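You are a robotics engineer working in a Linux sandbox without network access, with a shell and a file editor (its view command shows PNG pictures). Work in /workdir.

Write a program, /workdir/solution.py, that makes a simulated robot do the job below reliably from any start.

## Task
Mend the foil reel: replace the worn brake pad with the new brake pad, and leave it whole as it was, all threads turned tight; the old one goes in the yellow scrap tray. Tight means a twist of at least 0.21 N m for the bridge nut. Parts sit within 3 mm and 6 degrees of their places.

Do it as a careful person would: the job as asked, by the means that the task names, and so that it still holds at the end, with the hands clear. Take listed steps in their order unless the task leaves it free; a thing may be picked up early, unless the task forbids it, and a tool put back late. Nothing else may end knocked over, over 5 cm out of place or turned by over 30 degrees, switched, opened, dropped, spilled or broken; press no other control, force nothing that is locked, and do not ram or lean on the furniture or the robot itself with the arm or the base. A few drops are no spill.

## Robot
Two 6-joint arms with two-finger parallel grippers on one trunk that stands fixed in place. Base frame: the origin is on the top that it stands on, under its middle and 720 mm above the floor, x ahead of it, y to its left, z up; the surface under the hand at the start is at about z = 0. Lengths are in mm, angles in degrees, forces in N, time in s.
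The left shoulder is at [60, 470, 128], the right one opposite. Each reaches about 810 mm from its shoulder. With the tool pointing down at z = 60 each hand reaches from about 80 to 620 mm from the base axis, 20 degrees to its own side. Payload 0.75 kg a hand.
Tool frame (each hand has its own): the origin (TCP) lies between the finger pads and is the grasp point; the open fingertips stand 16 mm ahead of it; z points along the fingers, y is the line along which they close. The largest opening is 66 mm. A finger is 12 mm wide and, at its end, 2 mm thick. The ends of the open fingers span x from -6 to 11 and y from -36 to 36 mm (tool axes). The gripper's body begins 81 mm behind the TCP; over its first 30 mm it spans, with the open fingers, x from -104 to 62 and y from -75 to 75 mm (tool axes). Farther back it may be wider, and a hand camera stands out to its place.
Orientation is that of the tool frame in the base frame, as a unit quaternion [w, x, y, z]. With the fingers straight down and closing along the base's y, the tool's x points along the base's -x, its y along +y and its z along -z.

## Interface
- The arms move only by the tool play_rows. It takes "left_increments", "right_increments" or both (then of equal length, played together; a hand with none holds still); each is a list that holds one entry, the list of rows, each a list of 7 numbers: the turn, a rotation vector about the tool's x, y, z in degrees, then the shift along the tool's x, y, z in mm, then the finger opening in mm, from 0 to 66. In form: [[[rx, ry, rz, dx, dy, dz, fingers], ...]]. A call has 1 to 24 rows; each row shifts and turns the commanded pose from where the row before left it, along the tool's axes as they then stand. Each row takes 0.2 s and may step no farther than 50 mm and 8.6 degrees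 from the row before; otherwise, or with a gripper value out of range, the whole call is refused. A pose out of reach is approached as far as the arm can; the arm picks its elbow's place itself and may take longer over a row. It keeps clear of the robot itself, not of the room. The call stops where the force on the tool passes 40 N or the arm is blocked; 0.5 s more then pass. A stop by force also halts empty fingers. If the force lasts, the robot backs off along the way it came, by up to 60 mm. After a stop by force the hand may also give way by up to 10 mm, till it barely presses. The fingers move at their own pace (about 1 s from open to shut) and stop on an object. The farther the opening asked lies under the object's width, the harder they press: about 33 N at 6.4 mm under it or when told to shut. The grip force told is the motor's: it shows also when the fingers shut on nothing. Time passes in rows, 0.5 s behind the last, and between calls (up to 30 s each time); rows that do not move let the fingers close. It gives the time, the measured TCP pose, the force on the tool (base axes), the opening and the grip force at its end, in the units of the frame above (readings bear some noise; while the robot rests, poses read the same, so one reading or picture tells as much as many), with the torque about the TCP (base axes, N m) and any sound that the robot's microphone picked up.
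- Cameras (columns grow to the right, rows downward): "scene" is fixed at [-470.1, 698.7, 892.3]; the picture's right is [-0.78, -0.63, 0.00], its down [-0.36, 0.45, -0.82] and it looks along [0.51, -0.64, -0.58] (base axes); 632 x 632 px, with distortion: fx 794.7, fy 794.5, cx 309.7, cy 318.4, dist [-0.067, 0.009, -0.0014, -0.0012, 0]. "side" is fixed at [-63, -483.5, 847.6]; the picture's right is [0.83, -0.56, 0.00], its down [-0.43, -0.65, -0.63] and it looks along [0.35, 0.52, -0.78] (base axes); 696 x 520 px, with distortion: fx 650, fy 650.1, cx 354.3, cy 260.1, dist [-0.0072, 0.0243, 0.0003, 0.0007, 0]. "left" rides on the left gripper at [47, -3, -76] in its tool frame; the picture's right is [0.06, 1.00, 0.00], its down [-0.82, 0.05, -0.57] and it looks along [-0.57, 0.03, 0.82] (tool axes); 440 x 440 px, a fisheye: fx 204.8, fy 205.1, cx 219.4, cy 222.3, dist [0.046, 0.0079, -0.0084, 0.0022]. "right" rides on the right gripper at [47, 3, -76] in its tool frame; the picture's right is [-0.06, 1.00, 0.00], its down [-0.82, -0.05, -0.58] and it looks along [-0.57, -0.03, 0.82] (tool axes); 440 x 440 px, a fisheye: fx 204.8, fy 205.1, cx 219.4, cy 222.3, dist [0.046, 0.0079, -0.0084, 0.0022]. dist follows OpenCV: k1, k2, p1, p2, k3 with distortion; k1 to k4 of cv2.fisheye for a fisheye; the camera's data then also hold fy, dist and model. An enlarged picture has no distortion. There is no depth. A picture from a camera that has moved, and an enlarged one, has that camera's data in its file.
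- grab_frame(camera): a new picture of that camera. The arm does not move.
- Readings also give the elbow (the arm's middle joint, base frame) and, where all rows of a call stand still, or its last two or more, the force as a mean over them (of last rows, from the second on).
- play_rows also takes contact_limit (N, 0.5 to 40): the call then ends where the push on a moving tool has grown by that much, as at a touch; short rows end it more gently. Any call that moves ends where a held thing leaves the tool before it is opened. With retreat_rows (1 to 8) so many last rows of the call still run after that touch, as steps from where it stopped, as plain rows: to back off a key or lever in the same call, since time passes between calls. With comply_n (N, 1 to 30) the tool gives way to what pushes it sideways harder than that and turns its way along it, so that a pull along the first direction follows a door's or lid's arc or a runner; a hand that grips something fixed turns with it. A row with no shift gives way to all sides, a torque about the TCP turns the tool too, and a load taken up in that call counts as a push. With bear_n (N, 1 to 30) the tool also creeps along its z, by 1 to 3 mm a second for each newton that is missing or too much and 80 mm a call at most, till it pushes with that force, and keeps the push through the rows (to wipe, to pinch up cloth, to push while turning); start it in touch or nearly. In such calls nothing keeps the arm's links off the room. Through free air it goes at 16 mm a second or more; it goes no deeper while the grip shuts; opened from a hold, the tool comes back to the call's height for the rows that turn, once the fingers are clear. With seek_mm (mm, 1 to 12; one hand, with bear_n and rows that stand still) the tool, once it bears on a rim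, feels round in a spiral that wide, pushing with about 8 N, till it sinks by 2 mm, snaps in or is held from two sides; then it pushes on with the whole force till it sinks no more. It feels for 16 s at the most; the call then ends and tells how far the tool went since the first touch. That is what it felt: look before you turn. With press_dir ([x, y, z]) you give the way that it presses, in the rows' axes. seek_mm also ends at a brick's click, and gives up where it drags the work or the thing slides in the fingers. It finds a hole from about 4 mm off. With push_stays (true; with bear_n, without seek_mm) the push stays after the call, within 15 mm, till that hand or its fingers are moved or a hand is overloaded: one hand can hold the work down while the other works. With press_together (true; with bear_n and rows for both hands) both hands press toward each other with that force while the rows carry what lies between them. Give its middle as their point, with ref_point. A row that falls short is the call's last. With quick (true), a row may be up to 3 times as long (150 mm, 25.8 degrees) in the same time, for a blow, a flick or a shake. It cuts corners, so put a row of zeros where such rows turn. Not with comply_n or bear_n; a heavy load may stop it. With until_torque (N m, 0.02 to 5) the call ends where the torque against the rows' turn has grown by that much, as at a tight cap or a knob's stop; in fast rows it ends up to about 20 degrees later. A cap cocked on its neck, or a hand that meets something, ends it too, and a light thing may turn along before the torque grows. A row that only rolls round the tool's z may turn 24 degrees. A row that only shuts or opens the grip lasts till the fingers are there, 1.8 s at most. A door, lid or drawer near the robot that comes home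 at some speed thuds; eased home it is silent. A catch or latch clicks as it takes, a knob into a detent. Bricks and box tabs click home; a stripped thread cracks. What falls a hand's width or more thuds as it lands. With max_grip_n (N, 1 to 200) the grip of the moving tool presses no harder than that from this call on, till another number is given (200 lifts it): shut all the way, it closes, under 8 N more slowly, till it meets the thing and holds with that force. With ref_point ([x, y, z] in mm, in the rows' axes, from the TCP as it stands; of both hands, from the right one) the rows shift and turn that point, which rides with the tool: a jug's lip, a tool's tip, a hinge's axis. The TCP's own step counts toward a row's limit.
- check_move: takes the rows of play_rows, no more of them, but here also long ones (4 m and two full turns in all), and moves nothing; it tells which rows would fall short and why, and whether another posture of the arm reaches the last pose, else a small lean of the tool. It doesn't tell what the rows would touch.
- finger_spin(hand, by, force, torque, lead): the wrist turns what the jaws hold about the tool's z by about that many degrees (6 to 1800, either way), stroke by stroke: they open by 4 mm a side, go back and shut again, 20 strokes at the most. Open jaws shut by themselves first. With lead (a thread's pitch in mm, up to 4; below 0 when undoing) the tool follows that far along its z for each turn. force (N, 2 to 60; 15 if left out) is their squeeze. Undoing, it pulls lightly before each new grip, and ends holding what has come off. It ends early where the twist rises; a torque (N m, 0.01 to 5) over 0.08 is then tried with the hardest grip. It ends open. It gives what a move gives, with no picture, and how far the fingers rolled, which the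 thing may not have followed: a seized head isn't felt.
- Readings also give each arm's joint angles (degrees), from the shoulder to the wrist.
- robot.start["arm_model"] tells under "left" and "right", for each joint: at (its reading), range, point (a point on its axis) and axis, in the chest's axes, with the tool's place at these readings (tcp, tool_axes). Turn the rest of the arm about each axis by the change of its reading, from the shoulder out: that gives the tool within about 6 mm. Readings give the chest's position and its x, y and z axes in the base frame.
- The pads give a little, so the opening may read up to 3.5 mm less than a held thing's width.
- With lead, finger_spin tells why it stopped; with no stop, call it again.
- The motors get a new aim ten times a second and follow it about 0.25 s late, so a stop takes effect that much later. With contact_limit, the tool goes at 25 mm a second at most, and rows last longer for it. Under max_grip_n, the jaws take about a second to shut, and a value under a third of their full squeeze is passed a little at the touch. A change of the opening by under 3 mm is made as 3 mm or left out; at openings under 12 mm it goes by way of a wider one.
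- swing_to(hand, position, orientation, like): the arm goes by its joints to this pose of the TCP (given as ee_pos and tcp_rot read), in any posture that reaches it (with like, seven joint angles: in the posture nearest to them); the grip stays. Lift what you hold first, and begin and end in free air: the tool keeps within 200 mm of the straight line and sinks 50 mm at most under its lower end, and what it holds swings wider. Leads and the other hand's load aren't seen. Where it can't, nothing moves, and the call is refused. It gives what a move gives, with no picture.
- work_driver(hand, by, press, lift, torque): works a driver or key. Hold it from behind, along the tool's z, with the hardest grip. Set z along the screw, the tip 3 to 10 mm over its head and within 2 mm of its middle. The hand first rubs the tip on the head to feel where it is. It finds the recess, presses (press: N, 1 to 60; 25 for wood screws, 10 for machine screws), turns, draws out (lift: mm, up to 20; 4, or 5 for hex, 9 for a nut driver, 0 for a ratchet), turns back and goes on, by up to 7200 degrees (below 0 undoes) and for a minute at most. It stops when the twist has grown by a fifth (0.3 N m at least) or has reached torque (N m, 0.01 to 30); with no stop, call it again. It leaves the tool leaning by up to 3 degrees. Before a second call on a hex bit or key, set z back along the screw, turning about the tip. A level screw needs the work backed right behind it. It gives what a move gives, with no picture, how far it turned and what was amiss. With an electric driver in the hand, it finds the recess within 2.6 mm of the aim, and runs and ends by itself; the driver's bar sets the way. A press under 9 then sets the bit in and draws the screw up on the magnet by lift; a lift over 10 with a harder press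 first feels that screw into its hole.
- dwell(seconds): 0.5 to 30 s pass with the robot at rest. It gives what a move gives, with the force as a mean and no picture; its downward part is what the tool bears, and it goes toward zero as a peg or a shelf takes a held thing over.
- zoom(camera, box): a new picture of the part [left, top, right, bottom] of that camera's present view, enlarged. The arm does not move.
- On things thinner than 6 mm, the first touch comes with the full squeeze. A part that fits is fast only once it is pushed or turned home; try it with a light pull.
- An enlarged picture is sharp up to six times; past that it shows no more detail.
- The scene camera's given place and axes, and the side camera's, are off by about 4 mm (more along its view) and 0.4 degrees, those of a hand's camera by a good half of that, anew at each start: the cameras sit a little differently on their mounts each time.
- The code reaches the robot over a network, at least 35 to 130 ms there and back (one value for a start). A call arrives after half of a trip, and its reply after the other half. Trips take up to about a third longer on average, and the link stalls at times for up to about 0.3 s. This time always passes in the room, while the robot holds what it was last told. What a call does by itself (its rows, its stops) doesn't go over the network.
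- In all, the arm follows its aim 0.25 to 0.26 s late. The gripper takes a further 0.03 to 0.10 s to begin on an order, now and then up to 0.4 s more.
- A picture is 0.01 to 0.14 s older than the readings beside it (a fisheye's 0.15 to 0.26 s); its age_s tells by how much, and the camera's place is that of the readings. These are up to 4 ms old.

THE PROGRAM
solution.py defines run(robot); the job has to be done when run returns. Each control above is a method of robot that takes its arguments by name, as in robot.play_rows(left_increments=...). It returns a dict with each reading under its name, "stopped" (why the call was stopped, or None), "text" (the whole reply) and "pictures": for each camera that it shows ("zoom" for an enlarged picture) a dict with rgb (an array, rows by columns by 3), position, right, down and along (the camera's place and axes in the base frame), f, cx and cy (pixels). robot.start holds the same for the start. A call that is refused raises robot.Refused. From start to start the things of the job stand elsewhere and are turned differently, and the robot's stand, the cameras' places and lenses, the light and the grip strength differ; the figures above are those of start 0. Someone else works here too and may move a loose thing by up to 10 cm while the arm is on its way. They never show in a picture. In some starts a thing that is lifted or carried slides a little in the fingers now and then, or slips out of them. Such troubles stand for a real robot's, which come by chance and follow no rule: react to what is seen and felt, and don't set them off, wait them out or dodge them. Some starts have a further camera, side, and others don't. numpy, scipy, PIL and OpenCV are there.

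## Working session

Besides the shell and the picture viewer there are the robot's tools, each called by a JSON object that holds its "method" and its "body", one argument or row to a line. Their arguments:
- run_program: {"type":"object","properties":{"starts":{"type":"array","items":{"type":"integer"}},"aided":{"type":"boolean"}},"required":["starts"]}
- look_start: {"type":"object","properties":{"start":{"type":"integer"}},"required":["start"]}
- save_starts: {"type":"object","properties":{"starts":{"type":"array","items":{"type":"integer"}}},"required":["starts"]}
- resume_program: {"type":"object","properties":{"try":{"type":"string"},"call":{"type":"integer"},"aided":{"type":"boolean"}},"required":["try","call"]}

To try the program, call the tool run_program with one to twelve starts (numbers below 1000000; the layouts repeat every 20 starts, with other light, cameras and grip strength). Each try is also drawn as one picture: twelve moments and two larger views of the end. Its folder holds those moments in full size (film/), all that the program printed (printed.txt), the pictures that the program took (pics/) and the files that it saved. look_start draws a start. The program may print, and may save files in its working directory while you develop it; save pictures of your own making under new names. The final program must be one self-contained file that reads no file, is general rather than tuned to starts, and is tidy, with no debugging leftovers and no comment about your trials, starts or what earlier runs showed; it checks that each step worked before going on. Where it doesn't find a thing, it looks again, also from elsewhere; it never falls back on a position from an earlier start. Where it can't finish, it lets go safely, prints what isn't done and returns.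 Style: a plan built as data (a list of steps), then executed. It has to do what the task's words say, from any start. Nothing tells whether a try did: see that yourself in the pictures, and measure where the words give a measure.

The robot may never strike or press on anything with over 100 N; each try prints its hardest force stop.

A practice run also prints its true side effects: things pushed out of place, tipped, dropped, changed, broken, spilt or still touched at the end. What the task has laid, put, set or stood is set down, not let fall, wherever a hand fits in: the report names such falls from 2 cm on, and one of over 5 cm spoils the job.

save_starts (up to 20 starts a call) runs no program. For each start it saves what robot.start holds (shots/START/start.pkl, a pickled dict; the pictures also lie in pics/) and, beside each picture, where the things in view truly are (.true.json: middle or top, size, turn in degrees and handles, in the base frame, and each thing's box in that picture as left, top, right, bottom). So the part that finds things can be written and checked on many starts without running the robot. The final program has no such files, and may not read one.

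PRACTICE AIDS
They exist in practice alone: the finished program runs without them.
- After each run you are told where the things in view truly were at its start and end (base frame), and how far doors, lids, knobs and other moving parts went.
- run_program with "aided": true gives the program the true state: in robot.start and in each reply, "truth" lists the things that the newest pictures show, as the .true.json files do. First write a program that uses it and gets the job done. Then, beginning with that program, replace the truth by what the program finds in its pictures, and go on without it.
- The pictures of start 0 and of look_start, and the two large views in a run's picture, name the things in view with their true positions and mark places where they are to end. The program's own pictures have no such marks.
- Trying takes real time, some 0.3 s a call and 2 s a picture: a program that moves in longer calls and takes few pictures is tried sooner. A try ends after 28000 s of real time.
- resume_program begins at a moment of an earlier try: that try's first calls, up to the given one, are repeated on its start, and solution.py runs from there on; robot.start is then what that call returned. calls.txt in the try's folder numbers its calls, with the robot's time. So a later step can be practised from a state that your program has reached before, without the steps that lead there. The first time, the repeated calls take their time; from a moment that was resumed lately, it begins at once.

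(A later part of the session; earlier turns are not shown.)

```bash
cd /workdir; cat dev/src/a_geo.py dev/src/b_see.py
```

```text
"""Mend the foil reel: take it apart, change the brake pad, put it together and tighten the bridge nuts.

Things are found by fitting their edges to the pictures. The arms' readings are some millimetres and degrees
off, so each arm learns its errors from how the reel's fixed stand looks to its hand camera. Grips, resting
places and ways are planned from what has been seen. The steps are listed in PLAN, at the end of the file.
"""
import collections
import contextlib
import functools
import itertools
import time

import cv2
import numpy as np
from scipy.spatial import ConvexHull
from scipy.spatial.transform import Rotation


class Trouble(Exception):
    """A step did not work out."""


# ---------------------------------------------------------------- geometry (mm, degrees)

def rot(v):
    return cv2.Rodrigues(np.radians(np.asarray(v, float)))[0]


def rotvec(R):
    return Rotation.from_matrix(R).as_rotvec(degrees=True)


def frame(p=(0, 0, 0), turn=(0, 0, 0)):
    T = np.eye(4)
    T[:3, :3], T[:3, 3] = rot(turn), p
    return T


def twist(v):
    return frame(v[:3], v[3:])


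def untwist(T):
    return np.r_[T[:3, 3], rotvec(T[:3, :3])]


def inv(T):
    M = np.eye(4)
    M[:3, :3], M[:3, 3] = T[:3, :3].T, -T[:3, :3].T @ T[:3, 3]
    return M


def apply(T, P):
    return np.asarray(P, float) @ T[:3, :3].T + T[:3, 3]


def first(items):
    return items[0]


def unit(v):
    return v / (np.linalg.norm(v, axis=-1, keepdims=True) + 1e-12)


def gap(goal, T):
    """Shift and turn, in the outer axes, that lead from T to goal."""
    return np.r_[goal[:3, 3] - T[:3, 3], rotvec(goal[:3, :3] @ T[:3, :3].T)]


def shifted(T, shift, turn=(0, 0, 0)):
    M = T.copy()
    M[:3, :3] = rot(turn) @ T[:3, :3]
    M[:3, 3] += shift
    return M


def raised(T, dz):
    return shifted(T, (0, 0, dz))


def between(A, B, step, turn_step):
    """Poses along the straight way from A (left out) to B."""
    d = gap(B, A)
    n = int(max(1, np.ceil(np.linalg.norm(d[:3]) / step), np.ceil(np.linalg.norm(d[3:]) / turn_step)))
    return [shifted(A, d[:3] * k / n, d[3:] * k / n) for k in range(1, n + 1)]


def downward(p, yaw=0):
    """Tool pose with the fingers down, turned about the vertical."""
    return frame(p, (0, 0, yaw)) @ np.diag([-1., 1, -1, 1])


def upright(T, z):
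    return frame((*T[:2, 3], z), (0, 0, yaw_of(T)))


def spun(T, angle):
    return T @ frame(turn=(0, 0, angle))


def yaw_of(T):
    return np.degrees(np.arctan2(-T[0, 1], T[1, 1]))


def wrapped(angle):
    return (angle + 180) % 360 - 180


def tilt_of(T):
    return np.degrees(np.arccos(np.clip(T[2, 2], -1, 1)))


def spread(*sigmas):
    return np.diag(np.square(np.array(sigmas, float)))


def carry_over(T):
    """Matrix that takes a small twist in T's own axes to the same motion in the outer axes."""
    A = np.kron(np.eye(2), T[:3, :3])
    A[:3, 3:] = np.radians(np.cross(T[:3, 3], T[:3, :3].T).T)
    return A


def ring(x, y, r, z, n):
    a = (np.arange(n) + .5) * 2 * np.pi / n
    return np.c_[x + r * np.cos(a), y + r * np.sin(a), np.full(n, float(z))]


# A solid is a convex body, given by the rows (normal, offset) of its bounding planes.

def hull(P):
    return np.unique(ConvexHull(P).equations.round(6), axis=0)


def box(low, high):
    return np.vstack([np.c_[np.eye(3), -np.array(high, float)], np.c_[-np.eye(3), np.array(low, float)]])


def cylinder(x, y, r, z0, z1):
    n = ring(0, 0, 1, 0, 16)
    return np.vstack([np.c_[n, -r - n[:, 0] * x - n[:, 1] * y], [0, 0, 1, -z1], [0, 0, -1, z0]])


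def moved(solids, T):
    M = inv(T)
    return [E @ M for E in solids]


def hidden(eye, P, solids, shrink=.5):
    """Which of the points P lie behind a solid, seen from eye."""
    out = np.zeros(len(P), bool)
    for E in solids:
        a, b = E[:, :3] @ eye + E[:, 3] + shrink, (P - eye) @ E[:, :3].T
        t = -a / np.where(np.abs(b) < 1e-9, 1e-9, b)
        out |= np.where(b < 0, t, 0).max(1) < np.minimum(np.where(b >= 0, t, 1).min(1), 1)
    return out


def stacked(solids):
    """The solids' planes in one array, filled up with repeats."""
    return np.array([np.resize(E, (max(map(len, solids)), 4)) for E in solids], np.float32)


def clearance(balls, planes):
    """Least distance of the balls (x, y, z, radius) from the stacked solids; below zero inside."""
    flat = planes.reshape(-1, 4)
    d = (flat[:, :3] @ balls[:, :3].T.astype(np.float32) + flat[:, 3:]).reshape(*planes.shape[:2], -1)
    return (d.max(1).min(0) - balls[:, 3]).min()


def as_balls(P, radius=0.):
    return np.c_[P, np.full(len(P), radius)]


def placed(balls, T):
    return np.c_[apply(T, balls[:, :3]), balls[:, 3]]


def mirrored(P):
    return np.vstack([P, np.array(P) * [1, -1, 1]]).astype(float)


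def corners(low, high):
    return np.array(list(itertools.product(*zip(low, high))), float)


# ---------------------------------------------------------------- pictures and edge fitting

# What a thing has more of than its surroundings, as weights on red, green and blue.
TONES = {'blue': (-.5, -.5, 1), 'unblue': (.5, .5, -1), 'red': (1, -1, 0), 'warm': (1, 0, -1),
         'green': (-.5, 1, -.5), 'yellow': (.5, .5, -1), 'light': (.33, .34, .33),
         'dark': (-.33, -.34, -.33), 'any': (0, 0, 0)}


FIXED_CAMERA, PLACED_CAMERA = spread(4, 4, 7, .4, .4, .4), spread(1.5, 1.5, 1.5, .25, .25, .25)


class View:
    """A picture with its lens and place, balanced so that grey things are grey."""

    def __init__(self, picture):
        self.f = np.array([picture['f'], picture.get('fy', picture['f'])])
        self.c = np.array([picture['cx'], picture['cy']])
        self.model, self.dist = picture.get('model'), picture.get('dist')
        axes = np.array([picture['right'], picture['down'], picture['along']]).T
        self.pose = frame(picture['position'], rotvec(axes))
        rgb = picture['rgb'].astype(np.float32)
        px = rgb[::3, ::3].reshape(-1, 3)
        px = px[(px.min(1) > 60) & (px.max(1) < 240)]
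        gain = np.ones(3)
        for tolerance in (.35, .15, .08):
            q = px * gain
            grey = q[np.ptp(q, axis=1) < tolerance * q.mean(1)]
            if len(grey) > 50:
                gain = gain / np.median(grey / grey.mean(1, keepdims=True), axis=0)
        self.rgb = (rgb * gain).astype(np.float32)
        self.blinds = self.own_blinds = []  # solids, in the camera's axes, that hide things: all, and the hand's own
        self.doubt = FIXED_CAMERA  # covariance of the pose, in the camera's axes

    def project(self, X):
        if self.model == 'fisheye':
            r = np.hypot(X[..., 0], X[..., 1]) + 1e-9
            t, k = np.arctan2(r, X[..., 2]), self.dist
            q = np.minimum(t, 1.5) ** 2
            xy = X[..., :2] * (t * (1 + q * (k[0] + q * (k[1] + q * (k[2] + q * k[3])))) / r)[..., None]
        else:
            xy = X[..., :2] / np.maximum(X[..., 2:], 1e-3)
            if self.model == 'radial':
                k1, k2, p1, p2, k3 = self.dist
                x, y = xy[..., 0], xy[..., 1]
                q = np.minimum(x * x + y * y, 1)
                g = 1 + q * (k1 + q * (k2 + q * k3))
                xy = np.stack([x * g + 2 * p1 * x * y + p2 * (q + 2 * x * x),
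                               y * g + p1 * (q + 2 * y * y) + 2 * p2 * x * y], -1)
        return xy * self.f + self.c

    def pixels(self, P):
        return self.project(apply(inv(self.pose), P))

    def inside(self, uv, margin=3):
        h, w = self.rgb.shape[:2]
        ok = (uv > margin).all(-1) & (uv < np.array([w, h]) - 1 - margin).all(-1)
        if self.model == 'fisheye':
            ok &= np.linalg.norm(uv - self.c, axis=-1) < 1.17 * self.f[0] - margin
        return ok

    def doubt_at(self, place):
        """The covariance that the camera's own gives to a thing seen at place, in the thing's axes."""
        A = carry_over(inv(place) @ self.pose)
        return A @ self.doubt @ A.T

    def open_field(self):
        """For each fourth pixel, whether it is in the picture and not behind a blind."""
        h, w = self.rgb.shape[:2]
        field = self.inside(np.stack(np.meshgrid(np.arange(0, w, 4), np.arange(0, h, 4)), -1) + 2).astype(np.uint8)
        if self.blinds:
            slopes = np.tan(np.linspace(-1.25, 1.25, 140))
            rays = 500 * unit(np.stack(np.meshgrid(slopes, slopes, [1.]), -1).reshape(-1, 3))
            for u, v in self.project(rays[hidden(np.zeros(3), rays, self.blinds, -1)]) // 4:
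                cv2.circle(field, (int(u), int(v)), 1, 0, -1)
        return field.astype(bool)

    def sample(self, uv):
        u = uv.astype(np.float32)
        return cv2.remap(self.rgb, u[..., 0], u[..., 1], cv2.INTER_LINEAR, borderMode=cv2.BORDER_REPLICATE)


class Shape:
    """The edges by which a thing is known, the solids it is made of, and balls that fill its slender parts."""

    def __init__(self):
        self.marks, self.walls, self.solids, self.balls = [], [], [], []

    def add(self, P, along, inward, tone):
        self.marks.append(np.hstack([P] + [np.broadcast_to(v, P.shape) for v in (along, inward, TONES[tone])]))
        return self

    def rim(self, r, z, tone, hole=False, at=(0, 0)):
        P = ring(*at, r, z, int(10 + 2 * r))
        out = unit(P - [*at, z])
        return self.add(P, np.cross([0, 0, 1], out), out if hole else -out, tone)

    def line(self, a, b, inward, tone, step=3):
        a, b = np.array(a, float), np.array(b, float)
        n = max(2, int(np.linalg.norm(b - a) / step))
        return self.add(a + np.outer((np.arange(n) + .5) / n, b - a), unit(b - a), np.array(inward, float), tone)

    def rectangle(self, x0, x1, y, z, tone, step=3, corner=2):
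        C = np.array([(x0, -y, z), (x1, -y, z), (x1, y, z), (x0, y, z)], float)
        for a, b in zip(C, np.roll(C, -1, 0)):
            t = unit(b - a)
            self.line(a + corner * t, b - corner * t, np.cross([0, 0, 1], t), tone, step)
        return self

    def drum(self, r, z0, z1, tone=None, at=(0, 0)):
        self.solids.append(cylinder(*at, r, z0, z1))
        self.balls.append(as_balls(ring(*at, r, z1, int(5 + r / 2))))
        self.balls += [[*at, z, r] for z in np.arange(z1 - r, z0, -max(r, 6))[:-1]]
        if tone:
            self.walls.append((np.array(at), r, z0, z1, tone))
        return self

    def block(self, x, y, z0, z1):
        self.solids.append(box((-x, -y, z0), (x, y, z1)))
        self.balls.append(as_balls(np.vstack(Shape().rectangle(-x, x, y, z1, 'any', 10, -4).marks)[:, :3]))
        return self

    def join(self, other, T):
        self.solids += moved(other.solids, T)
        return self

    def size(self):
        return sum(map(len, self.marks))

    def edges(self, eye):
        """All edge points, with the outlines that the round walls show toward eye."""
        outline = Shape()
        for at, r, z0, z1, tone in self.walls:
            d = eye[:2] - at
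            if np.linalg.norm(d) > 1.2 * r:
                for side in (-1, 1):
                    a = np.arctan2(d[1], d[0]) + side * np.arccos(r / np.linalg.norm(d))
                    n = np.array([np.cos(a), np.sin(a), 0])
                    outline.line(r * n + [*at, z0], r * n + [*at, z1], -n, tone)
        return np.vstack(self.marks + outline.marks)


def find_edges(view, shape, T, reach):
    """For each visible edge point of shape (at T in the camera's axes), the likeliest steps across it."""
    eye = inv(T)[:3, 3]
    E = shape.edges(eye)
    X = apply(T, E[:, :3])
    uv = view.project(X)
    ok = view.inside(uv) & (X[:, 2] > 5)
    ok[ok] = ~hidden(eye, E[ok, :3], shape.solids)
    ok[ok] = ~hidden(np.zeros(3), X[ok], view.blinds, -1)
    E, X, uv = E[ok], X[ok], uv[ok]
    if len(E) < 6:
        return None
    along = view.project(X + .1 * E[:, 3:6] @ T[:3, :3].T) - uv
    weight, along = np.clip(15 * np.linalg.norm(along, axis=1), .3, 1), unit(along)
    normal = np.c_[-along[:, 1], along[:, 0]]
    inward = view.project(X + .1 * E[:, 6:9] @ T[:3, :3].T) - uv
    normal *= np.sign(np.sum(normal * inward, 1) + 1e-9)[:, None]
    k = np.arange(-reach - 1.5, reach + 1.6, .5)
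    at = uv[:, None] + k[None, :, None] * normal[:, None]
    profile = sum(view.sample(at + j * along[:, None]) for j in (-1, 0, 1)) / 3
    change, level = profile[:, 4:] - profile[:, :-4], (profile[:, 4:] + profile[:, :-4]).mean(2) / 2 + 25
    step = np.einsum('nkc,nc->nk', change, E[:, 9:])
    free = ~E[:, 9:].any(1)
    step[free] = np.linalg.norm(change[free], axis=2) * .58
    step *= view.inside(at[:, 2:-2], 1)
    a, b, c = step[:, :-2], step[:, 1:-1], step[:, 2:]
    contrast = np.maximum(b, 0) / level[:, 1:-1]
    strength = ((b > a) & (b >= c)) * contrast ** 2 / (contrast ** 2 + .12 ** 2)
    offset = k[3:-3] + .25 * (a - c) / np.minimum(a - 2 * b + c, -1e-6)
    best = np.argsort(-strength, axis=1)[:, :5]
    strength = np.take_along_axis(strength, best, 1)
    return E[:, :3], uv, normal, weight, strength, np.take_along_axis(offset, best, 1) * (strength > 0)


WIDE, NEAR, FINE = ((30, 16), (16, 7), (7, 2.5), (3, .9)), ((12, 5), (5, 2), (3, .9)), ((5, 2), (3, .9))


class Fit:
    """The pose that lays a shape's edges best on a picture, from a guess and its covariance."""

    def __init__(self, view, shape, guess, doubt, passes=NEAR):
        start = T = inv(view.pose) @ guess
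        prior = np.linalg.inv(doubt)
        self.pose, self.knowledge, self.support, self.count = guess, np.zeros((6, 6)), 0., 0
        for reach, width in passes:
            found = find_edges(view, shape, T, reach)
            if found is None:
                return
            P, uv0, normal, weight, strength, offset = found
            for sigma in np.geomspace(width, max(.6, width / 3), 6):
                X = apply(T, P)
                uv = view.project(X)
                G = np.stack([np.sum((view.project(X + .01 * a) - uv) * normal, 1) * 100 for a in T[:3, :3].T], 1)
                J = np.c_[G, np.radians(np.cross(P, G))]
                miss = offset - np.sum((uv - uv0) * normal, 1)[:, None]
                match = strength * np.exp(-.5 * (miss / sigma) ** 2)
                match /= match.sum(1, keepdims=True) + .15
                w = weight / (3 * sigma ** 2)
                H = (J.T * (match.sum(1) * w)) @ J
                pull = J.T @ ((match * miss).sum(1) * w) - prior @ untwist(inv(start) @ T)
                T = T @ twist(np.linalg.solve(H + prior, pull))
        self.pose, self.knowledge, self.count = view.pose @ T, H, len(P)
        self.support = np.average(match.sum(1), weights=weight)
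        self.points, self.matches = P, match.sum(1)  #D


def outline_score(view, outline, places, step):
    """For each place (x, y, z, yaw), how plainly the outline shows there, and how much of it is in view."""
    E = np.vstack(outline.marks)
    E = E[np.linspace(0, len(E) - 1, 44).astype(int)]
    P = np.vstack([E[:, :3] + .8 * step * E[:, 6:9], E[:, :3] - .8 * step * E[:, 6:9]])
    field, to_camera = view.open_field(), inv(view.pose)
    score, share = np.zeros(len(places)), np.zeros(len(places))
    alike = [np.flatnonzero(places[:, 3] == yaw) for yaw in np.unique(places[:, 3])]
    for chosen in [batch for group in alike for batch in np.array_split(group, 1 + len(group) // 5000)]:
        turned = P @ rot((0, 0, places[chosen[0], 3])).T
        X = (places[chosen, :3] @ to_camera[:3, :3].T)[:, None] + apply(to_camera, turned)
        uv = view.project(X.astype(np.float32))
        cell = np.clip(uv // 4, 0, np.array(field.shape[::-1]) - 1).astype(int)
        seen = np.logical_and(*np.split(field[cell[..., 1], cell[..., 0]] & (X[..., 2] > 5), 2, 1))
        inner, outer = np.split(view.sample(uv), 2, 1)
        change = np.where(E[:, 9:].any(1), np.einsum('nkc,kc->nk', inner - outer, E[:, 9:]),
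                          .58 * np.linalg.norm(inner - outer, axis=2))
        contrast = change / ((inner + outer).mean(2) / 2 + 25)
        score[chosen] = (seen * contrast / np.hypot(contrast, .2)).mean(1)
        share[chosen] = seen.mean(1)
    return score, share


def search(views, thing, spots, tries=6):
    """How well the likeliest pose of a thing at one of spots fits, and that pose."""
    if len(spots) == 0:
        return 0., None
    places = np.vstack([np.c_[spots, np.full(len(spots), yaw)] for yaw in thing.yaws])
    score, share = np.sum([outline_score(view, thing.outline, places, thing.step) for view in views], 0)
    score, found = score / (share + .4), []
    turn = np.ptp(thing.yaws) / max(1, len(thing.yaws) - 1) / 2 + .01
    for _ in range(tries):
        x, y, z, yaw = places[score.argmax()]
        near = np.hypot(*(places[:, :2] - (x, y)).T) < 2.5 * thing.step
        score[near & (np.abs(places[:, 3] - yaw) <= 4 * turn)] = -1
        doubt = spread(thing.step, thing.step, .3, .1, .1, turn)
        found.append(fit_lying(views, thing, frame((x, y, z), (0, 0, yaw)), doubt))
    return max(found, key=first)


def fit_lying(views, thing, place, doubt):
    """Fit a thing that lies near a place on the floor; gives how well it fits in its best views, and its pose."""
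    guess, A = place @ thing.lie, carry_over(inv(thing.lie))
    fits = [Fit(view, thing.shape, guess, A @ doubt @ A.T + view.doubt_at(guess), WIDE) for view in views]
    merit = np.array([fit.support * min(1, fit.count / thing.shape.size() / .5) for fit in fits])
    offsets = np.array([untwist(inv(place) @ fit.pose @ inv(thing.lie)) for fit in fits])
    middle = offsets[merit.argmax()]
    merit[np.linalg.norm(offsets[:, :2] - middle[:2], axis=1) > 15] = 0
    place = place @ twist(np.average(offsets, 0, merit ** 6 + 1e-12) * [1, 1, 0, 0, 0, 1])
    return np.sort(merit)[-thing.witnesses:].mean(), place @ thing.lie
```

```bash
cd /workdir; cat dev/src/c_models.py
```

```text
# ---------------------------------------------------------------- the hand and the things

MOUNTS = {'left': twist([46.891, -2.791, -75.288, -28.084, -26.437, 83.679]),
          'right': twist([46.853, 2.216, -75.648, -26.884, -28.538, 90.251])}
FULL_OPEN = 66


def finger_edges(opening):
    shape = Shape()
    A, B, inner, outer = np.array([[8.6, .13, 16.55], [-1.4, -.08, 15.95], [-24.6, 6.5, -48.4], [15.1, 19.1, -19.4]])
    for side in (-1, 1):
        def on(p):
            return p * [1, side, 1] + [0, side * opening / 2, 0]
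        shape.line(on(.85 * A + .15 * B), on(.85 * B + .15 * A), (0, side, 0), 'dark', 1)
        shape.line(on(.97 * B + .03 * inner), on(inner), (0, side, 0), 'dark', 2)
        shape.line(on(.97 * A + .03 * outer + [0, .5, 0]), on(.8 * outer + .2 * A), (-1, 0, 0), 'dark', 2)
    return shape


BLADE = np.array([[8.6, 0, 16.5], [-1.4, 0, 16], [8.6, 1.5, 16.5], [-1.4, 1.5, 16], [-28, 7.5, -56], [-28, 27.5, -56],
                  [19, 6, -38], [19, 27.5, -38], [19, 7.5, -70], [19, 27.5, -70], [-20, 8, -70], [-20, 27.5, -70]])
KNUCKLE = np.array([[x, y, z] for y in (7, 27.5) for x, z in ((18, -36), (26, -42), (28, -50), (24, -57), (10, -50))])


FINGER = np.vstack([BLADE, KNUCKLE])
HAND_BODY = (corners((-14, -75, -83), (12, 75, -74)),                                                 # rail
             mirrored([(x, y, z) for x, y in ((-31, 20), (-21, 75), (20, 75), (37, 20)) for z in (-83.5, -104)]),
             np.vstack([apply(MOUNTS['left'], corners((-8, -8, -17), (8, 8, 0))) * [1, 0, 1] + [0, y, 0]
                        for y in (-11, 11)]),                                                          # camera
             mirrored([(x, 23, z) for x, z in ((-30, -106), (-104, -98), (-116, -122), (-78, -143), (-30, -138))]),
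             np.vstack([ring(0, 0, 40, z, 8) for z in (-104, -150, -190, -228)]))                      # wrist
FINGERTIP = 16
PADS = frame((0, 0, FINGERTIP - 3))  # where a held part pivots


def headroom(tool):
    """The height of the lowest point of the hand's body."""
    return apply(tool, np.vstack(HAND_BODY))[:, 2].min()


def tipped(hold, angle):
    """The hold on a part that has turned between the pads."""
    return PADS @ frame(turn=(0, angle, 0)) @ inv(PADS) @ hold


def fingers(opening, *pieces):
    return [P * [1, side, 1] + [0, side * opening / 2, 0] for side in (-1, 1) for P in pieces]


@functools.lru_cache(None)
def finger_solids(opening):
    return [hull(P) for P in fingers(opening, BLADE, KNUCKLE)] + [box((-25, -75, -100), (22, 75, -71))]


@functools.lru_cache(None)
def hand_shape(opening):
    shape, pieces = Shape(), fingers(opening, FINGER) + list(HAND_BODY)
    shape.balls, shape.solids = [as_balls(P) for P in pieces], [hull(P) for P in pieces]
    return shape


# The reel's frame stands on the table under the spindle, with y along the bridge.
STUD_Y, STUD_TOP, SPINDLE_TOP, NUT_HOME, NUT_LOOSE, THREAD_PITCH = 80, 135.5, 121, 122, 129.5, 1.25


def stand_shape():
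    """What stays of the reel when all loose parts are off: plate, label, bolts, rollers, posts, spindle."""
    shape = Shape().rectangle(-50.3, 50.3, 108.5, 7.5, 'blue').rectangle(-46.3, -32.7, 26.4, 8, 'light', 2.5, 1)
    for side in (-1, 1):
        for x in (-39.3, 39.3):
            shape.rim(5.4, 10, 'unblue', at=(x, side * 97.4))
        roller, post = (37.9, side * 66.1), (0, side * STUD_Y)
        shape.drum(6.8, 30, 83.6, 'light', roller).rim(6.8, 83.6, 'light', at=roller).drum(3, 83.6, 88, at=roller)
        shape.drum(7, 10, 112, 'any', post).drum(4, 112, STUD_TOP, at=post)
    return shape.block(50.3, 108.5, -1, 7.5).drum(23, 7, 18).drum(5, 18, 108).drum(3.7, 104, SPINDLE_TOP)


def whole_reel():
    shape = stand_shape()
    for side in (-1, 1):
        at = (0, side * STUD_Y)
        shape.drum(13.5, 122, 135, at=at).rim(13.5, 135, 'dark', at=at).rim(13.5, 122, 'dark', at=at)
    shape.rectangle(-15, 15, 95, 122, 'any', 4).rim(5.7, 122, 'light', True).block(15, 95, 112, 122)
    return shape.drum(27, 32, 82).drum(29, 27, 32).drum(29, 82, 86).rim(29.4, 85.2, 'red')


def leaflet_shape():
    shape, foot, top, half = Shape(), np.array([-96.5, 0, 2]), np.array([46, 0, 264]), np.array([0, 210, 0])
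    shape.line(foot - half, foot + half, unit(top - foot), 'light', 8)
    for side in (-1, 1):
        shape.line(foot + side * half, top + side * half, (0, -side, 0), 'light', 8)
    shape.line(top - half, top + half, unit(foot - top), 'light', 12)
    shape.balls.append(as_balls(np.vstack(shape.marks)[:, :3]))
    shape.solids.append(hull(mirrored([foot + half, top + half, (-96.5, 210, -1), (96.5, 210, -1)])))
    return shape


def tray_shape():
    shape = Shape().rectangle(-50, 50, 60, 28, 'yellow', 4, 9)
    shape.balls.append(as_balls(np.vstack(Shape().rectangle(-48, 48, 58, 26, 'any', 5).marks)[:, :3], 2))
    return shape


class Thing:
    """Something on the table. A search for it goes by its outline, in steps of the given length and over
    the given yaws, and counts so many views as witnesses. Its footprint is a rectangle (half) grown by radius."""

    def __init__(self, name, shape, outline, step, yaws=(0,), half=(0, 0), radius=0, margin=4, witnesses=2):
        self.name, self.shape, self.outline, self.step, self.yaws = name, shape, outline, step, np.array(yaws, float)
        self.half, self.radius, self.margin, self.witnesses = np.array(half), radius, margin, witnesses
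        self.pose = self.where = None  # where is 'reel', 'table', 'tray' or 'hand', or None while it is not known
        self.dropped = False
        self.lie, self.on_side = np.eye(4), None  # its pose over the floor; the thing that it looks like when toppled

    @property
    def toppled(self):
        return tilt_of(self.pose) > 60

    def distance(self, xy):
        local = (xy - self.pose[:2, 3]) @ self.pose[:2, :2]
        return np.linalg.norm(np.maximum(np.abs(local) - self.half, 0), axis=-1) - self.radius


def fixtures():
    reel = Thing('reel', whole_reel(), Shape().rectangle(-50, 50, 108, 7.5, 'blue'), 12, range(-90, 90, 10), (50, 108),
                 witnesses=1)
    leaflet = Thing('leaflet', leaflet_shape(), leaflet_shape(), 18, range(-64, 65, 8), (96, 210), margin=10)
    return reel, leaflet, Thing('scrap tray', tray_shape(), tray_shape(), 10, range(-90, 90, 15), (50, 60))


def cant_cost(cant):
    return abs(cant) + cant ** 2 / 2


class Lean(collections.namedtuple('Lean', 'pitch yaw cant offset', defaults=(0, 0, 0))):
    """How a hand stands to the part that it holds; offset is its distance from the middle, toward the wrist."""

    def effort(self):
        return abs(self.pitch) / 3 + cant_cost(self.cant) + (self.offset / 15) ** 2


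class Part(Thing):
    """A loose part of the reel, with its origin under its middle. seat is its place in the reel's frame, mouth the
    height of the tip that it slides onto, width what the fingers span, grip their tips' height over its bottom."""

    spins, resting_yaws, cants = sorted(range(-180, 180, 10), key=abs), (0,), (0,)
    leans = [Lean(0)] + [Lean(way * pitch) for pitch in (8, 14, 17, 21, 26, 32, 38, 45, 52) for way in (1, -1)]

    def __init__(self, name, shape, outline, radius, height, seat, width, grip, mouth=SPINDLE_TOP, spare=16):
        super().__init__(name, shape, outline, max(3, radius / 5), radius=radius)
        self.height, self.seat, self.width, self.grip, self.mouth = height, frame(seat), width, grip, mouth
        self.open = min(FULL_OPEN, width + spare)
        self.hold = None  # its pose in the frame of the tool that holds it

    def may_topple(self, tone):
        r, h = self.width / 2 - .5, self.height
        shape = Shape().drum(r - .1, 0, h, tone).rim(r, 0, tone).rim(r, h, tone)
        self.on_side = Thing(self.name, shape, Shape().rectangle(-h / 2, h / 2, r, r, tone, 2), 3, range(0, 180, 15))
        self.on_side.lie = frame((-h / 2, 0, r), (0, 90, 0))
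        return self

    def hold_for(self, lean):
        lowest = 5 * abs(np.sin(np.radians(lean.pitch))) + self.width / 2 * abs(np.sin(np.radians(lean.cant)))
        along = lean.offset - 3 * np.sign(lean.pitch) * self.toppled
        tips = rot((0, 0, lean.yaw)) @ [along, 0, self.grip + lowest]
        tool = downward(tips, lean.yaw) @ frame(turn=(lean.cant, 0, 0)) @ frame(turn=(0, lean.pitch, 0))
        return inv(tool @ frame((0 if isinstance(self, Nut) else -1.5, 0, -FINGERTIP)))

    def leans_at(self, start):
        return self.leans

    def landing(self, hold):
        """The hold to reckon with for setting it down: however it hangs, the hand must stay above the table."""
        holds = (tipped(hold, angle) for angle in sorted(range(-90, 91), key=abs))
        hold = next((hold for hold in holds if headroom(inv(hold)) > 18), hold)
        tips = apply(inv(hold), np.vstack(fingers(self.open, FINGER)))[:, 2].min()
        return hold @ frame((0, 0, min(0, tips)))


class Bar(Part):
    """Its holes have play enough for it to go on and off canted about its length, where no hand gets it level."""

    spins, resting_yaws, cants = (0,), range(-180, 180, 30), (0, 2, -2, 4, -4, 5.5, -5.5)

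    def __init__(self):
        outline = Shape().rectangle(-15, 15, 95, 10, 'any', 4)
        shape = Shape().rectangle(-15, 15, 95, 10, 'any', 4).block(15, 95, 0, 10).rim(5.7, 10, 'any', True)
        for side in (-1, 1):
            shape.rim(4.6, 10, 'any', True, (0, side * STUD_Y))
        super().__init__('bridge bar', shape, outline, radius=15, height=10,
                         seat=(0, 0, 112), width=30, grip=1.5, mouth=STUD_TOP, spare=20)
        self.half, self.step, self.yaws = np.array([0, 80]), 7, np.arange(-90., 90, 6)

    def leans_at(self, start):
        """Off its studs it comes best when it is held near its middle; there the hand may stand more canted."""
        pitches, cants, offsets = (0, 12, -12, 24, -24, 36, 42), self.cants + (7, -7, 8.5, -8.5, 10, -10), (0, 15)
        if start[2, 3] < 50:
            pitches, cants, offsets = pitches + (48,), (0,), (0, 25, 38, 50)
        leans = itertools.product(pitches, (90, -90), cants, offsets)
        return sorted((Lean(*lean) for lean in leans if lean[0] > 30 or not lean[3]), key=Lean.effort)


class Nut(Part):
    """Its seat rises and sinks with the turns that it is given."""

    def __init__(self, name, side):
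        shape = Shape().drum(13.25, 0, 12.7).rim(13.35, 12.7, 'any').rim(13.35, 0, 'dark').rim(4.4, 12.7, 'any', True)
        super().__init__(name, shape, Shape().rim(14, 6, 'dark'), radius=14, height=13,
                         seat=(0, side * STUD_Y, NUT_HOME), width=28, grip=5, mouth=STUD_TOP, spare=14)
        self.may_topple('dark')


def pad(name, tone):
    shape = Shape().drum(25, 0, 9).rim(25, 9, 'any').rim(25, 0, tone).rim(5.75, 9, 'any', True)
    return Part(name, shape, Shape().rim(25, 5, tone), radius=25, height=9, seat=(0, 0, 18), width=50, grip=2, spare=9)


def all_parts():
    hub = Shape().drum(29, 0, 5).drum(12, 5, 52).rim(29.1, 5, 'any').rim(12, 51.5, 'any').rim(5.6, 53, 'light', True)
    roll = Shape().drum(27, 0, 50).rim(27, 50, 'any').rim(27, 0, 'warm').rim(12.55, 50, 'light', True)
    flange = Shape().drum(29, 0, 4).drum(14, 4, 14).rim(29.1, 4, 'red').rim(13.9, 14, 'any').rim(5.6, 14, 'red', True)
    spring = Shape().drum(9.4, 0, 15).rim(9.4, 15, 'green').rim(9.4, 0, 'green').rim(5.5, 15, 'green', True)
    parts = [
        pad('worn pad', 'any'), pad('new pad', 'warm'), Bar(), Nut('left nut', 1), Nut('right nut', -1),
        Part('hub', hub, Shape().rim(29, 5, 'any'), radius=29, height=53, seat=(0, 0, 27), width=24, grip=30),
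        Part('foil roll', roll, Shape().rim(27, 50, 'warm'), radius=27, height=50, seat=(0, 0, 32), width=54, grip=30,
             mouth=80),
        Part('flange', flange, Shape().rim(29, 4, 'red'), radius=29, height=14, seat=(0, 0, 82), width=28, grip=6.5),
        Part('spring', spring, Shape().rim(9.5, 9, 'green'), radius=9.5, height=15, seat=(0, 0, 96), width=19,
             grip=4).may_topple('green'),
    ]
    return {part.name: part for part in parts}
```

```bash
cd /workdir; cat dev/src/d_arm.py
```

```text
# ---------------------------------------------------------------- an arm that learns its own errors

class Chain:
    """Kinematics of one arm by its joint readings."""

    def __init__(self, model, chest):
        self.used = [i for i, axis in enumerate(model['axis']) if np.linalg.norm(axis) > .5]
        self.q0 = np.array(model['at'])[self.used]
        self.limits = np.array(model['range'])[self.used]
        self.axes = unit(np.array(model['axis'])[self.used]) @ chest[:3, :3].T
        self.points = apply(chest, np.array(model['point'])[self.used])
        self.tool = chest @ frame(model['tcp'], rotvec(np.array(model['tool_axes']).T))
        self.shoulder, elbow, wrist = self.points[[1, 2, 4]]
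        self.wrist = apply(inv(self.tool), wrist)
        self.span = np.linalg.norm(elbow - self.shoulder) + np.linalg.norm(wrist - elbow)

    def forward(self, q):
        """The tool's pose, its Jacobian and a point on each joint's axis."""
        T, M, axes, points = np.eye(4), np.eye(4), np.empty((6, 3)), np.empty((6, 3))
        for j, (axis, point) in enumerate(zip(self.axes, self.points)):
            axes[j], points[j] = T[:3, :3] @ axis, T[:3, :3] @ point + T[:3, 3]
            M[:3, :3] = rot(axis * (q[j] - self.q0[j]))
            M[:3, 3] = point - M[:3, :3] @ point
            T = T @ M
        T = T @ self.tool
        return T, np.vstack([np.radians(np.cross(axes, T[:3, 3] - points)).T, axes.T]), points

    def inverse(self, goal, q):
        """Joint angles near q that give the pose, or None."""
        for _ in range(25):
            T, J, _ = self.forward(q)
            miss = gap(goal, T)
            if np.abs(miss).max() < .005:
                return q
            d = np.linalg.solve(J.T @ J + 1e-4 * np.eye(6), J.T @ miss)
            q = q + d * min(1, 25 / np.abs(d).max())
        return None


class Arm:
    """Poses are true ones. The errors of the readings are learnt from pictures of the reel:
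    an offset for each joint, a misplaced foot, and a rest at the tool that fades as the arm moves on."""

    SLACK = np.array([.27, .62, .35, .05, .08, .4])   # how far a joint's aim must lead before the joint follows
    GIVE = np.array([1.33, .22, .25, 5.5, 1.55, 5.5])   # how far each joint yields to a N m
    TRIFLE = np.array([.07, .08, .15, 0, 0, .2])      # joint errors not worth turning back for
    SPARE = np.array([1, 3, 14, 5, 3, 5])             # what a plan leaves free before each joint's limit
    WAIST_STOP = 76.                                  # farther in, the arm meets the robot's body
    WRIST_STOP = 10.                                  # straighter, the wrist may flip over
    REST = spread(.6, .6, .6, .2, .2, .2)

    def __init__(self, robot, side):
        self.robot, self.side, self.sign = robot, side, 1 if side == 'left' else -1
        start = robot.start
        chest = frame(start['chest position'], rotvec(np.array(start['chest axes']).T))
        self.chain = Chain(start['arm_model'][side], chest)
        self.low, self.high = self.chain.limits[:, 0] + [3, 3, 12, 3, 3, 3], self.chain.limits[:, 1] - 3
        self.high[0], self.low[4] = self.WAIST_STOP, self.WRIST_STOP
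        self.mount = MOUNTS[side]
        self.errors = np.zeros(18)
        self.doubt = spread(1.5, 1, 1.5, 3.5, 3.5, 3.5, 8, 8, 3, 1, .5, 1, .6, .6, .6, .2, .2, .2)
        self.grip, self.load, self.q = FULL_OPEN, None, None
        self.read(start)
        self.aim, self.trail = self.q.copy(), np.zeros(6)
        self.home = self.joints_for(downward((240, self.sign * 390, 220), -30 * self.sign))

    # -- where the arm is

    def read(self, reply):
        self.reply = reply
        w, x, y, z = reply[self.side + '_tcp_rot']
        told = frame(reply[self.side + '_ee_pos'], Rotation.from_quat([x, y, z, w]).as_rotvec(degrees=True))
        self.opening = reply[self.side + '_opening']
        self.take_place(told, np.array(reply[self.side + '_joint angles'])[self.chain.used])

    def take_place(self, told, near):
        q = self.chain.inverse(told, near)
        q = near if q is None else q
        if self.q is not None:
            way = gap(told, self.chain.forward(self.q)[0])
            keep = np.exp(-np.linalg.norm(way[:3]) / 150 - np.linalg.norm(way[3:]) / 60)
            fade = np.r_[np.ones(12), np.full(6, keep)]
            self.errors, self.doubt = self.errors * fade, self.doubt * np.outer(fade, fade)
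            self.doubt[12:, 12:] += (1 - keep ** 2) * self.REST
        self.q = q

    def pose_at(self, q):
        return twist(self.errors[6:12]) @ self.chain.forward(q + self.errors[:6])[0] @ twist(self.errors[12:])

    @property
    def pose(self):
        return self.pose_at(self.q)

    @property
    def away(self):
        return np.abs(self.q - self.home).max() > 5

    def waist_for(self, goal):
        """The first joint's angle for a pose, and the wrist's distance from the shoulder."""
        out = apply(inv(twist(self.errors[6:12])) @ goal, self.chain.wrist) - self.chain.shoulder
        return np.degrees(np.arctan2(-self.sign * out[1], out[0])) - self.errors[0], np.linalg.norm(out)

    def may_reach(self, goal):
        waist, distance = self.waist_for(goal)
        return waist < self.WAIST_STOP and distance < self.chain.span - 4

    def joints_for(self, goal, near=None, spare=0):
        """The readings at which the tool truly stands at goal, or None if it can't."""
        waist = self.waist_for(goal)[0]
        seed = np.array([waist, 0, 80, 0, 100, waist + self.sign * yaw_of(goal)]) if near is None else near
        on_chain = inv(twist(self.errors[6:12])) @ goal @ inv(twist(self.errors[12:]))
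        q = self.chain.inverse(on_chain, seed + self.errors[:6])
        if q is None:
            return None
        q = wrapped(q - self.errors[:6]) if near is None else q - self.errors[:6]
        return q if self.leeway(q) > spare else None

    def leeway(self, q):
        """How far the joints are from their limits, in units of SPARE."""
        return (np.minimum(q - self.low, self.high - q) / self.SPARE).min()

    def forearm(self, q):
        elbow, wrist = apply(twist(self.errors[6:12]), self.chain.forward(q + self.errors[:6])[2][[2, 4]])
        return as_balls(np.linspace(elbow, wrist, 8), 38)

    def torque_about(self, point):
        """The torque on the tool about the vertical through point."""
        lever = (self.pose[:3, 3] - point) / 1000
        return self.reply[self.side + '_ft_torque'][2] + np.cross(lever, self.reply[self.side + '_force'])[2]

    # -- looking

    def look(self):
        time.sleep(.25)  # the picture is older than the readings
        view = View(self.robot.grab_frame(camera=self.side)['pictures'][self.side])
        self.take_place(view.pose @ inv(MOUNTS[self.side]), self.q)
        view.pose = self.pose @ self.mount
        view.blinds = view.own_blinds = moved(finger_solids(round(self.opening)), inv(self.mount))
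        A = self.sensitivity(view.pose)
        view.doubt = A @ self.doubt @ A.T
        return view

    def find_mount(self):
        """Find the camera's place on the hand from the fingers in its picture; tells whether they showed."""
        view = self.look()
        view.pose, view.blinds = MOUNTS[self.side], []
        to_tool = carry_over(view.pose)
        fit = Fit(view, finger_edges(self.opening), np.eye(4), to_tool @ spread(2.5, 2.5, 2.5, .2, .2, .2) @ to_tool.T,
                  ((16, 8), (8, 3), (3, .9)))
        log('mount', self.side, fit.support, untwist(fit.pose))  #D
        if fit.support > .5:
            self.mount = inv(fit.pose) @ view.pose
        return fit.support > .5

    def sensitivity(self, place):
        """How a thing that truly stands at place seems to move, in its own axes, with each error."""
        T, J, _ = self.chain.forward(self.q + self.errors[:6])
        about_tool = carry_over(frame(T[:3, 3])) @ J
        return -carry_over(inv(place)) @ np.hstack([about_tool, np.eye(6), carry_over(T)])

    def learn(self, view, shape, place):
        """Fit a shape whose place is known, and learn from where it seems to be; tells whether it showed."""
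        A = self.sensitivity(place)
        on_camera = carry_over(inv(place) @ view.pose)
        doubt = A @ self.doubt @ A.T + on_camera @ spread(.15, .15, .25, .05, .05, .05) @ on_camera.T
        if doubt[0, 0] + doubt[1, 1] > 6 ** 2:
            guesses = [shifted(place, (x, y, 0)) for x in (0, -20, 20) for y in (0, -20, 20)]
            fit = max((Fit(view, shape, guess, doubt, WIDE) for guess in guesses), key=lambda fit: fit.support)
        else:
            fit = Fit(view, shape, place, doubt, NEAR)
        note(view, fit, 'learn', self.side, untwist(inv(place) @ fit.pose))  #D
        if fit.support < .45 or fit.count < 30:
            return False
        gain = self.doubt @ A.T @ np.linalg.inv(doubt)
        self.errors = self.errors + gain @ untwist(inv(place) @ fit.pose)
        self.doubt = self.doubt - gain @ (doubt - np.linalg.inv(np.linalg.inv(doubt) + fit.knowledge)) @ gain.T
        view.pose, view.doubt = self.pose @ self.mount, PLACED_CAMERA
        return True

    def see_load(self, view):
        """Find anew how the held part sits between the fingers."""
        part = self.load
        if not self.holds(part):
            raise Trouble(f'the {part.name} has left the fingers')
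        view.blinds, A = view.own_blinds, carry_over(inv(part.hold) @ PADS)
        doubt = A @ spread(2, .6, 2, .5, 2.5, .5) @ A.T
        fit = Fit(view, part.shape, self.pose @ part.hold, doubt, NEAR)
        slid = max((Fit(view, part.shape, self.pose @ tipped(part.hold, angle), 9 * doubt, WIDE)
                    for angle in (0, -7, 7) if not angle or fit.support < .6), key=lambda fit: fit.support)
        fit = slid if slid.support > fit.support + .06 else fit
        note(view, fit, 'load', part.name, untwist(inv(part.hold) @ inv(self.pose) @ fit.pose), untwist(fit.pose), truly(part))  #D
        if fit.support > .4:
            part.hold = inv(self.pose) @ fit.pose

    # -- moving

    def rows_to(self, aims):
        rows, T = [], self.chain.forward(self.aim)[0]
        for aim in aims:
            for step in between(T, self.chain.forward(aim)[0], 45, 8):
                d = untwist(inv(T) @ step)
                rows.append([*map(float, d[3:]), *map(float, d[:3]), float(self.grip)])
                T = step
        return rows

    def play(self, rows, aim, free, **options):
        """Play rows that end at the joint aim; tells whether they ran through or were ended by until_torque.
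        In free air, learn by how much the joints trail their aim."""
        for i in range(0, len(rows), 24):
            self.read(self.robot.play_rows(**{self.side + '_increments': [rows[i:i + 24]]}, **options))
            stop = self.reply['stopped']
            if stop:
                self.aim = self.q
                if 'torque grew' in stop:
                    return False
                raise Trouble(f'the {self.side} arm was {stop.split(";")[0]}')
            if 'out of reach' in self.reply['text']:
                self.aim = self.q + self.trail
                raise Trouble(f'the {self.side} arm fell short')
        self.aim = aim
        if free:
            self.trail = np.clip(self.trail, aim - self.q - self.SLACK, aim - self.q + self.SLACK)
        return True

    def run_joints(self, path, free=True, **options):
        """Lead the joints through the angles in path, taking up their slack at each turning back."""
        aims, q = [], self.q
        slack = np.clip(self.aim - self.q - self.trail, -self.SLACK, self.SLACK)
        for goal in path:
            wanted = np.sign(goal - q) * self.SLACK
            goes = (np.abs(goal - q) > self.TRIFLE) | (np.abs(wanted - slack) < .15)
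            q, slack = np.where(goes, goal, q), np.where(goes, wanted, slack)
            aims.append(np.minimum(q + self.trail + slack, [self.WAIST_STOP + .35] + 5 * [180]))
        return self.play(self.rows_to(aims), aims[-1], free, **options)

    def move(self, *goals, step=12, **options):
        """Go along straight lines, by step in each row."""
        path, q, T = [], self.q, self.pose
        for goal in goals:
            for pose in between(T, goal, step, 7):
                q = self.joints_for(pose, q, -.6)
                if q is None:
                    raise Trouble(f'the {self.side} arm cannot reach {goal[:3, 3].round()}')
                path.append(q)
            T = goal
        return self.run_joints(path, **options)

    def swing(self, stations, step=30):
        """The joint angles, row by row, on straight lines in joint space through stations."""
        path = [stations[0]]
        for a, b in zip(stations, stations[1:]):
            speed = np.array([self.chain.forward(q)[1] @ (b - a) for q in (a, (a + b) / 2, b)])
            rows = np.linalg.norm(speed.reshape(3, 2, 3), axis=2) / [step, 7]
            path += list(np.linspace(a, b, int(np.ceil(rows.max())) + 1)[1:])
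        return path

    def drawn_up(self, q, lift, fold=0):
        """q with the shoulder lifted and the elbow folded, the tool leaning as before where it can."""
        return np.clip(q + [0, -lift, fold, 0, lift - fold, 0], self.low, self.high)

    def detours(self, goal):
        """Joint angles by way of which the arm might get to goal, the plainest first."""
        for lift in ((5, 0), (10, 0), (17, 0), (26, 0), (20, 25), (36, 0), (40, 40)):
            yield from (self.drawn_up(q, *lift) for q in (self.q, goal))
        yield self.drawn_up(self.home, 10)
        chance = np.random.default_rng(0)
        for _ in range(80):
            yield self.drawn_up(self.q + chance.random(6) * (goal - self.q), *chance.uniform((0, -20), (50, 45)))
            for q in (self.q, goal):
                yield self.drawn_up(q + chance.normal(0, (4, 0, 0, 5, 5, 15)), *chance.uniform((0, -5), (12, 12)))

    def settle(self, goal, tolerance, tries):
        """Nudge the tool till it rests at goal. What counts most is where its load then stands in plan."""
        hold, lever = (self.load.hold, self.load.half.max() + 10) if self.load else (np.eye(4), 40)
        weights = np.array([1, 1, .25 if self.load else .5, .6, .6, np.radians(lever)])
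        for attempt in range(tries + 1):
            miss = gap(goal @ hold, self.pose @ hold) * weights
            size = max(np.linalg.norm(miss[:3]), np.linalg.norm(miss[3:]))
            trace(self, attempt, miss / weights, size)  #D
            if size < tolerance + .03 * attempt or attempt == tries:
                return
            to_load = carry_over(frame(-self.pose[:3, :3] @ hold[:3, 3]))
            J = to_load @ self.chain.forward(self.q + self.errors[:6])[1] * weights[:, None]
            d = np.linalg.solve(J.T @ J + .05 * np.eye(6), J.T @ miss)
            taken_up = np.abs(np.sign(d) * self.SLACK - (self.aim - self.q - self.trail)) < .15
            J = J * ((np.abs(d) > self.TRIFLE) | taken_up)
            self.run_joints([self.q + .8 * np.linalg.solve(J.T @ J + .05 * np.eye(6), J.T @ miss)])

    def brace(self, weight):
        """Let the joints' aim lead by what they will yield to a weight (N), so that it does not pull the hand aside."""
        levers = np.degrees(self.chain.forward(self.q)[1][2]) / 1000
        self.trail = self.trail + self.GIVE * levers * weight

    def ease(self):
        """Stop pressing on what the tool has met."""
        self.run_joints([self.q], free=False)

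    def roll(self, angle, rise, pace, **options):
        """Turn the last joint alone, anticlockwise as seen from above, while the hand rises."""
        n = int(abs(angle) / pace) + 1
        goal = self.chain.forward(self.aim)[0] @ frame((0, 0, -rise), (0, 0, -angle))
        aim = self.chain.inverse(goal, self.aim + [0, 0, 0, 0, 0, self.sign * angle])
        row = [0, 0, float(-angle / n), 0, 0, float(-rise / n), float(self.grip)]
        return self.play([row] * n, aim, False, **options)

        if opening != self.grip:
            self.grip = opening
            self.play([[0, 0, 0, 0, 0, 0, float(opening)]], self.aim, False, max_grip_n=200)

    def holds(self, part):
        return self.grip < part.width and -4.5 < self.opening - part.width < 3

    def clamp(self, part):
        self.set_grip(max(part.width - 9, 12.5))
        log('clamp', part.name, self.opening, self.reply[self.side + '_gripper_force'])  #D
        if not self.holds(part):
            raise Trouble(f'the fingers do not hold the {part.name}')
```

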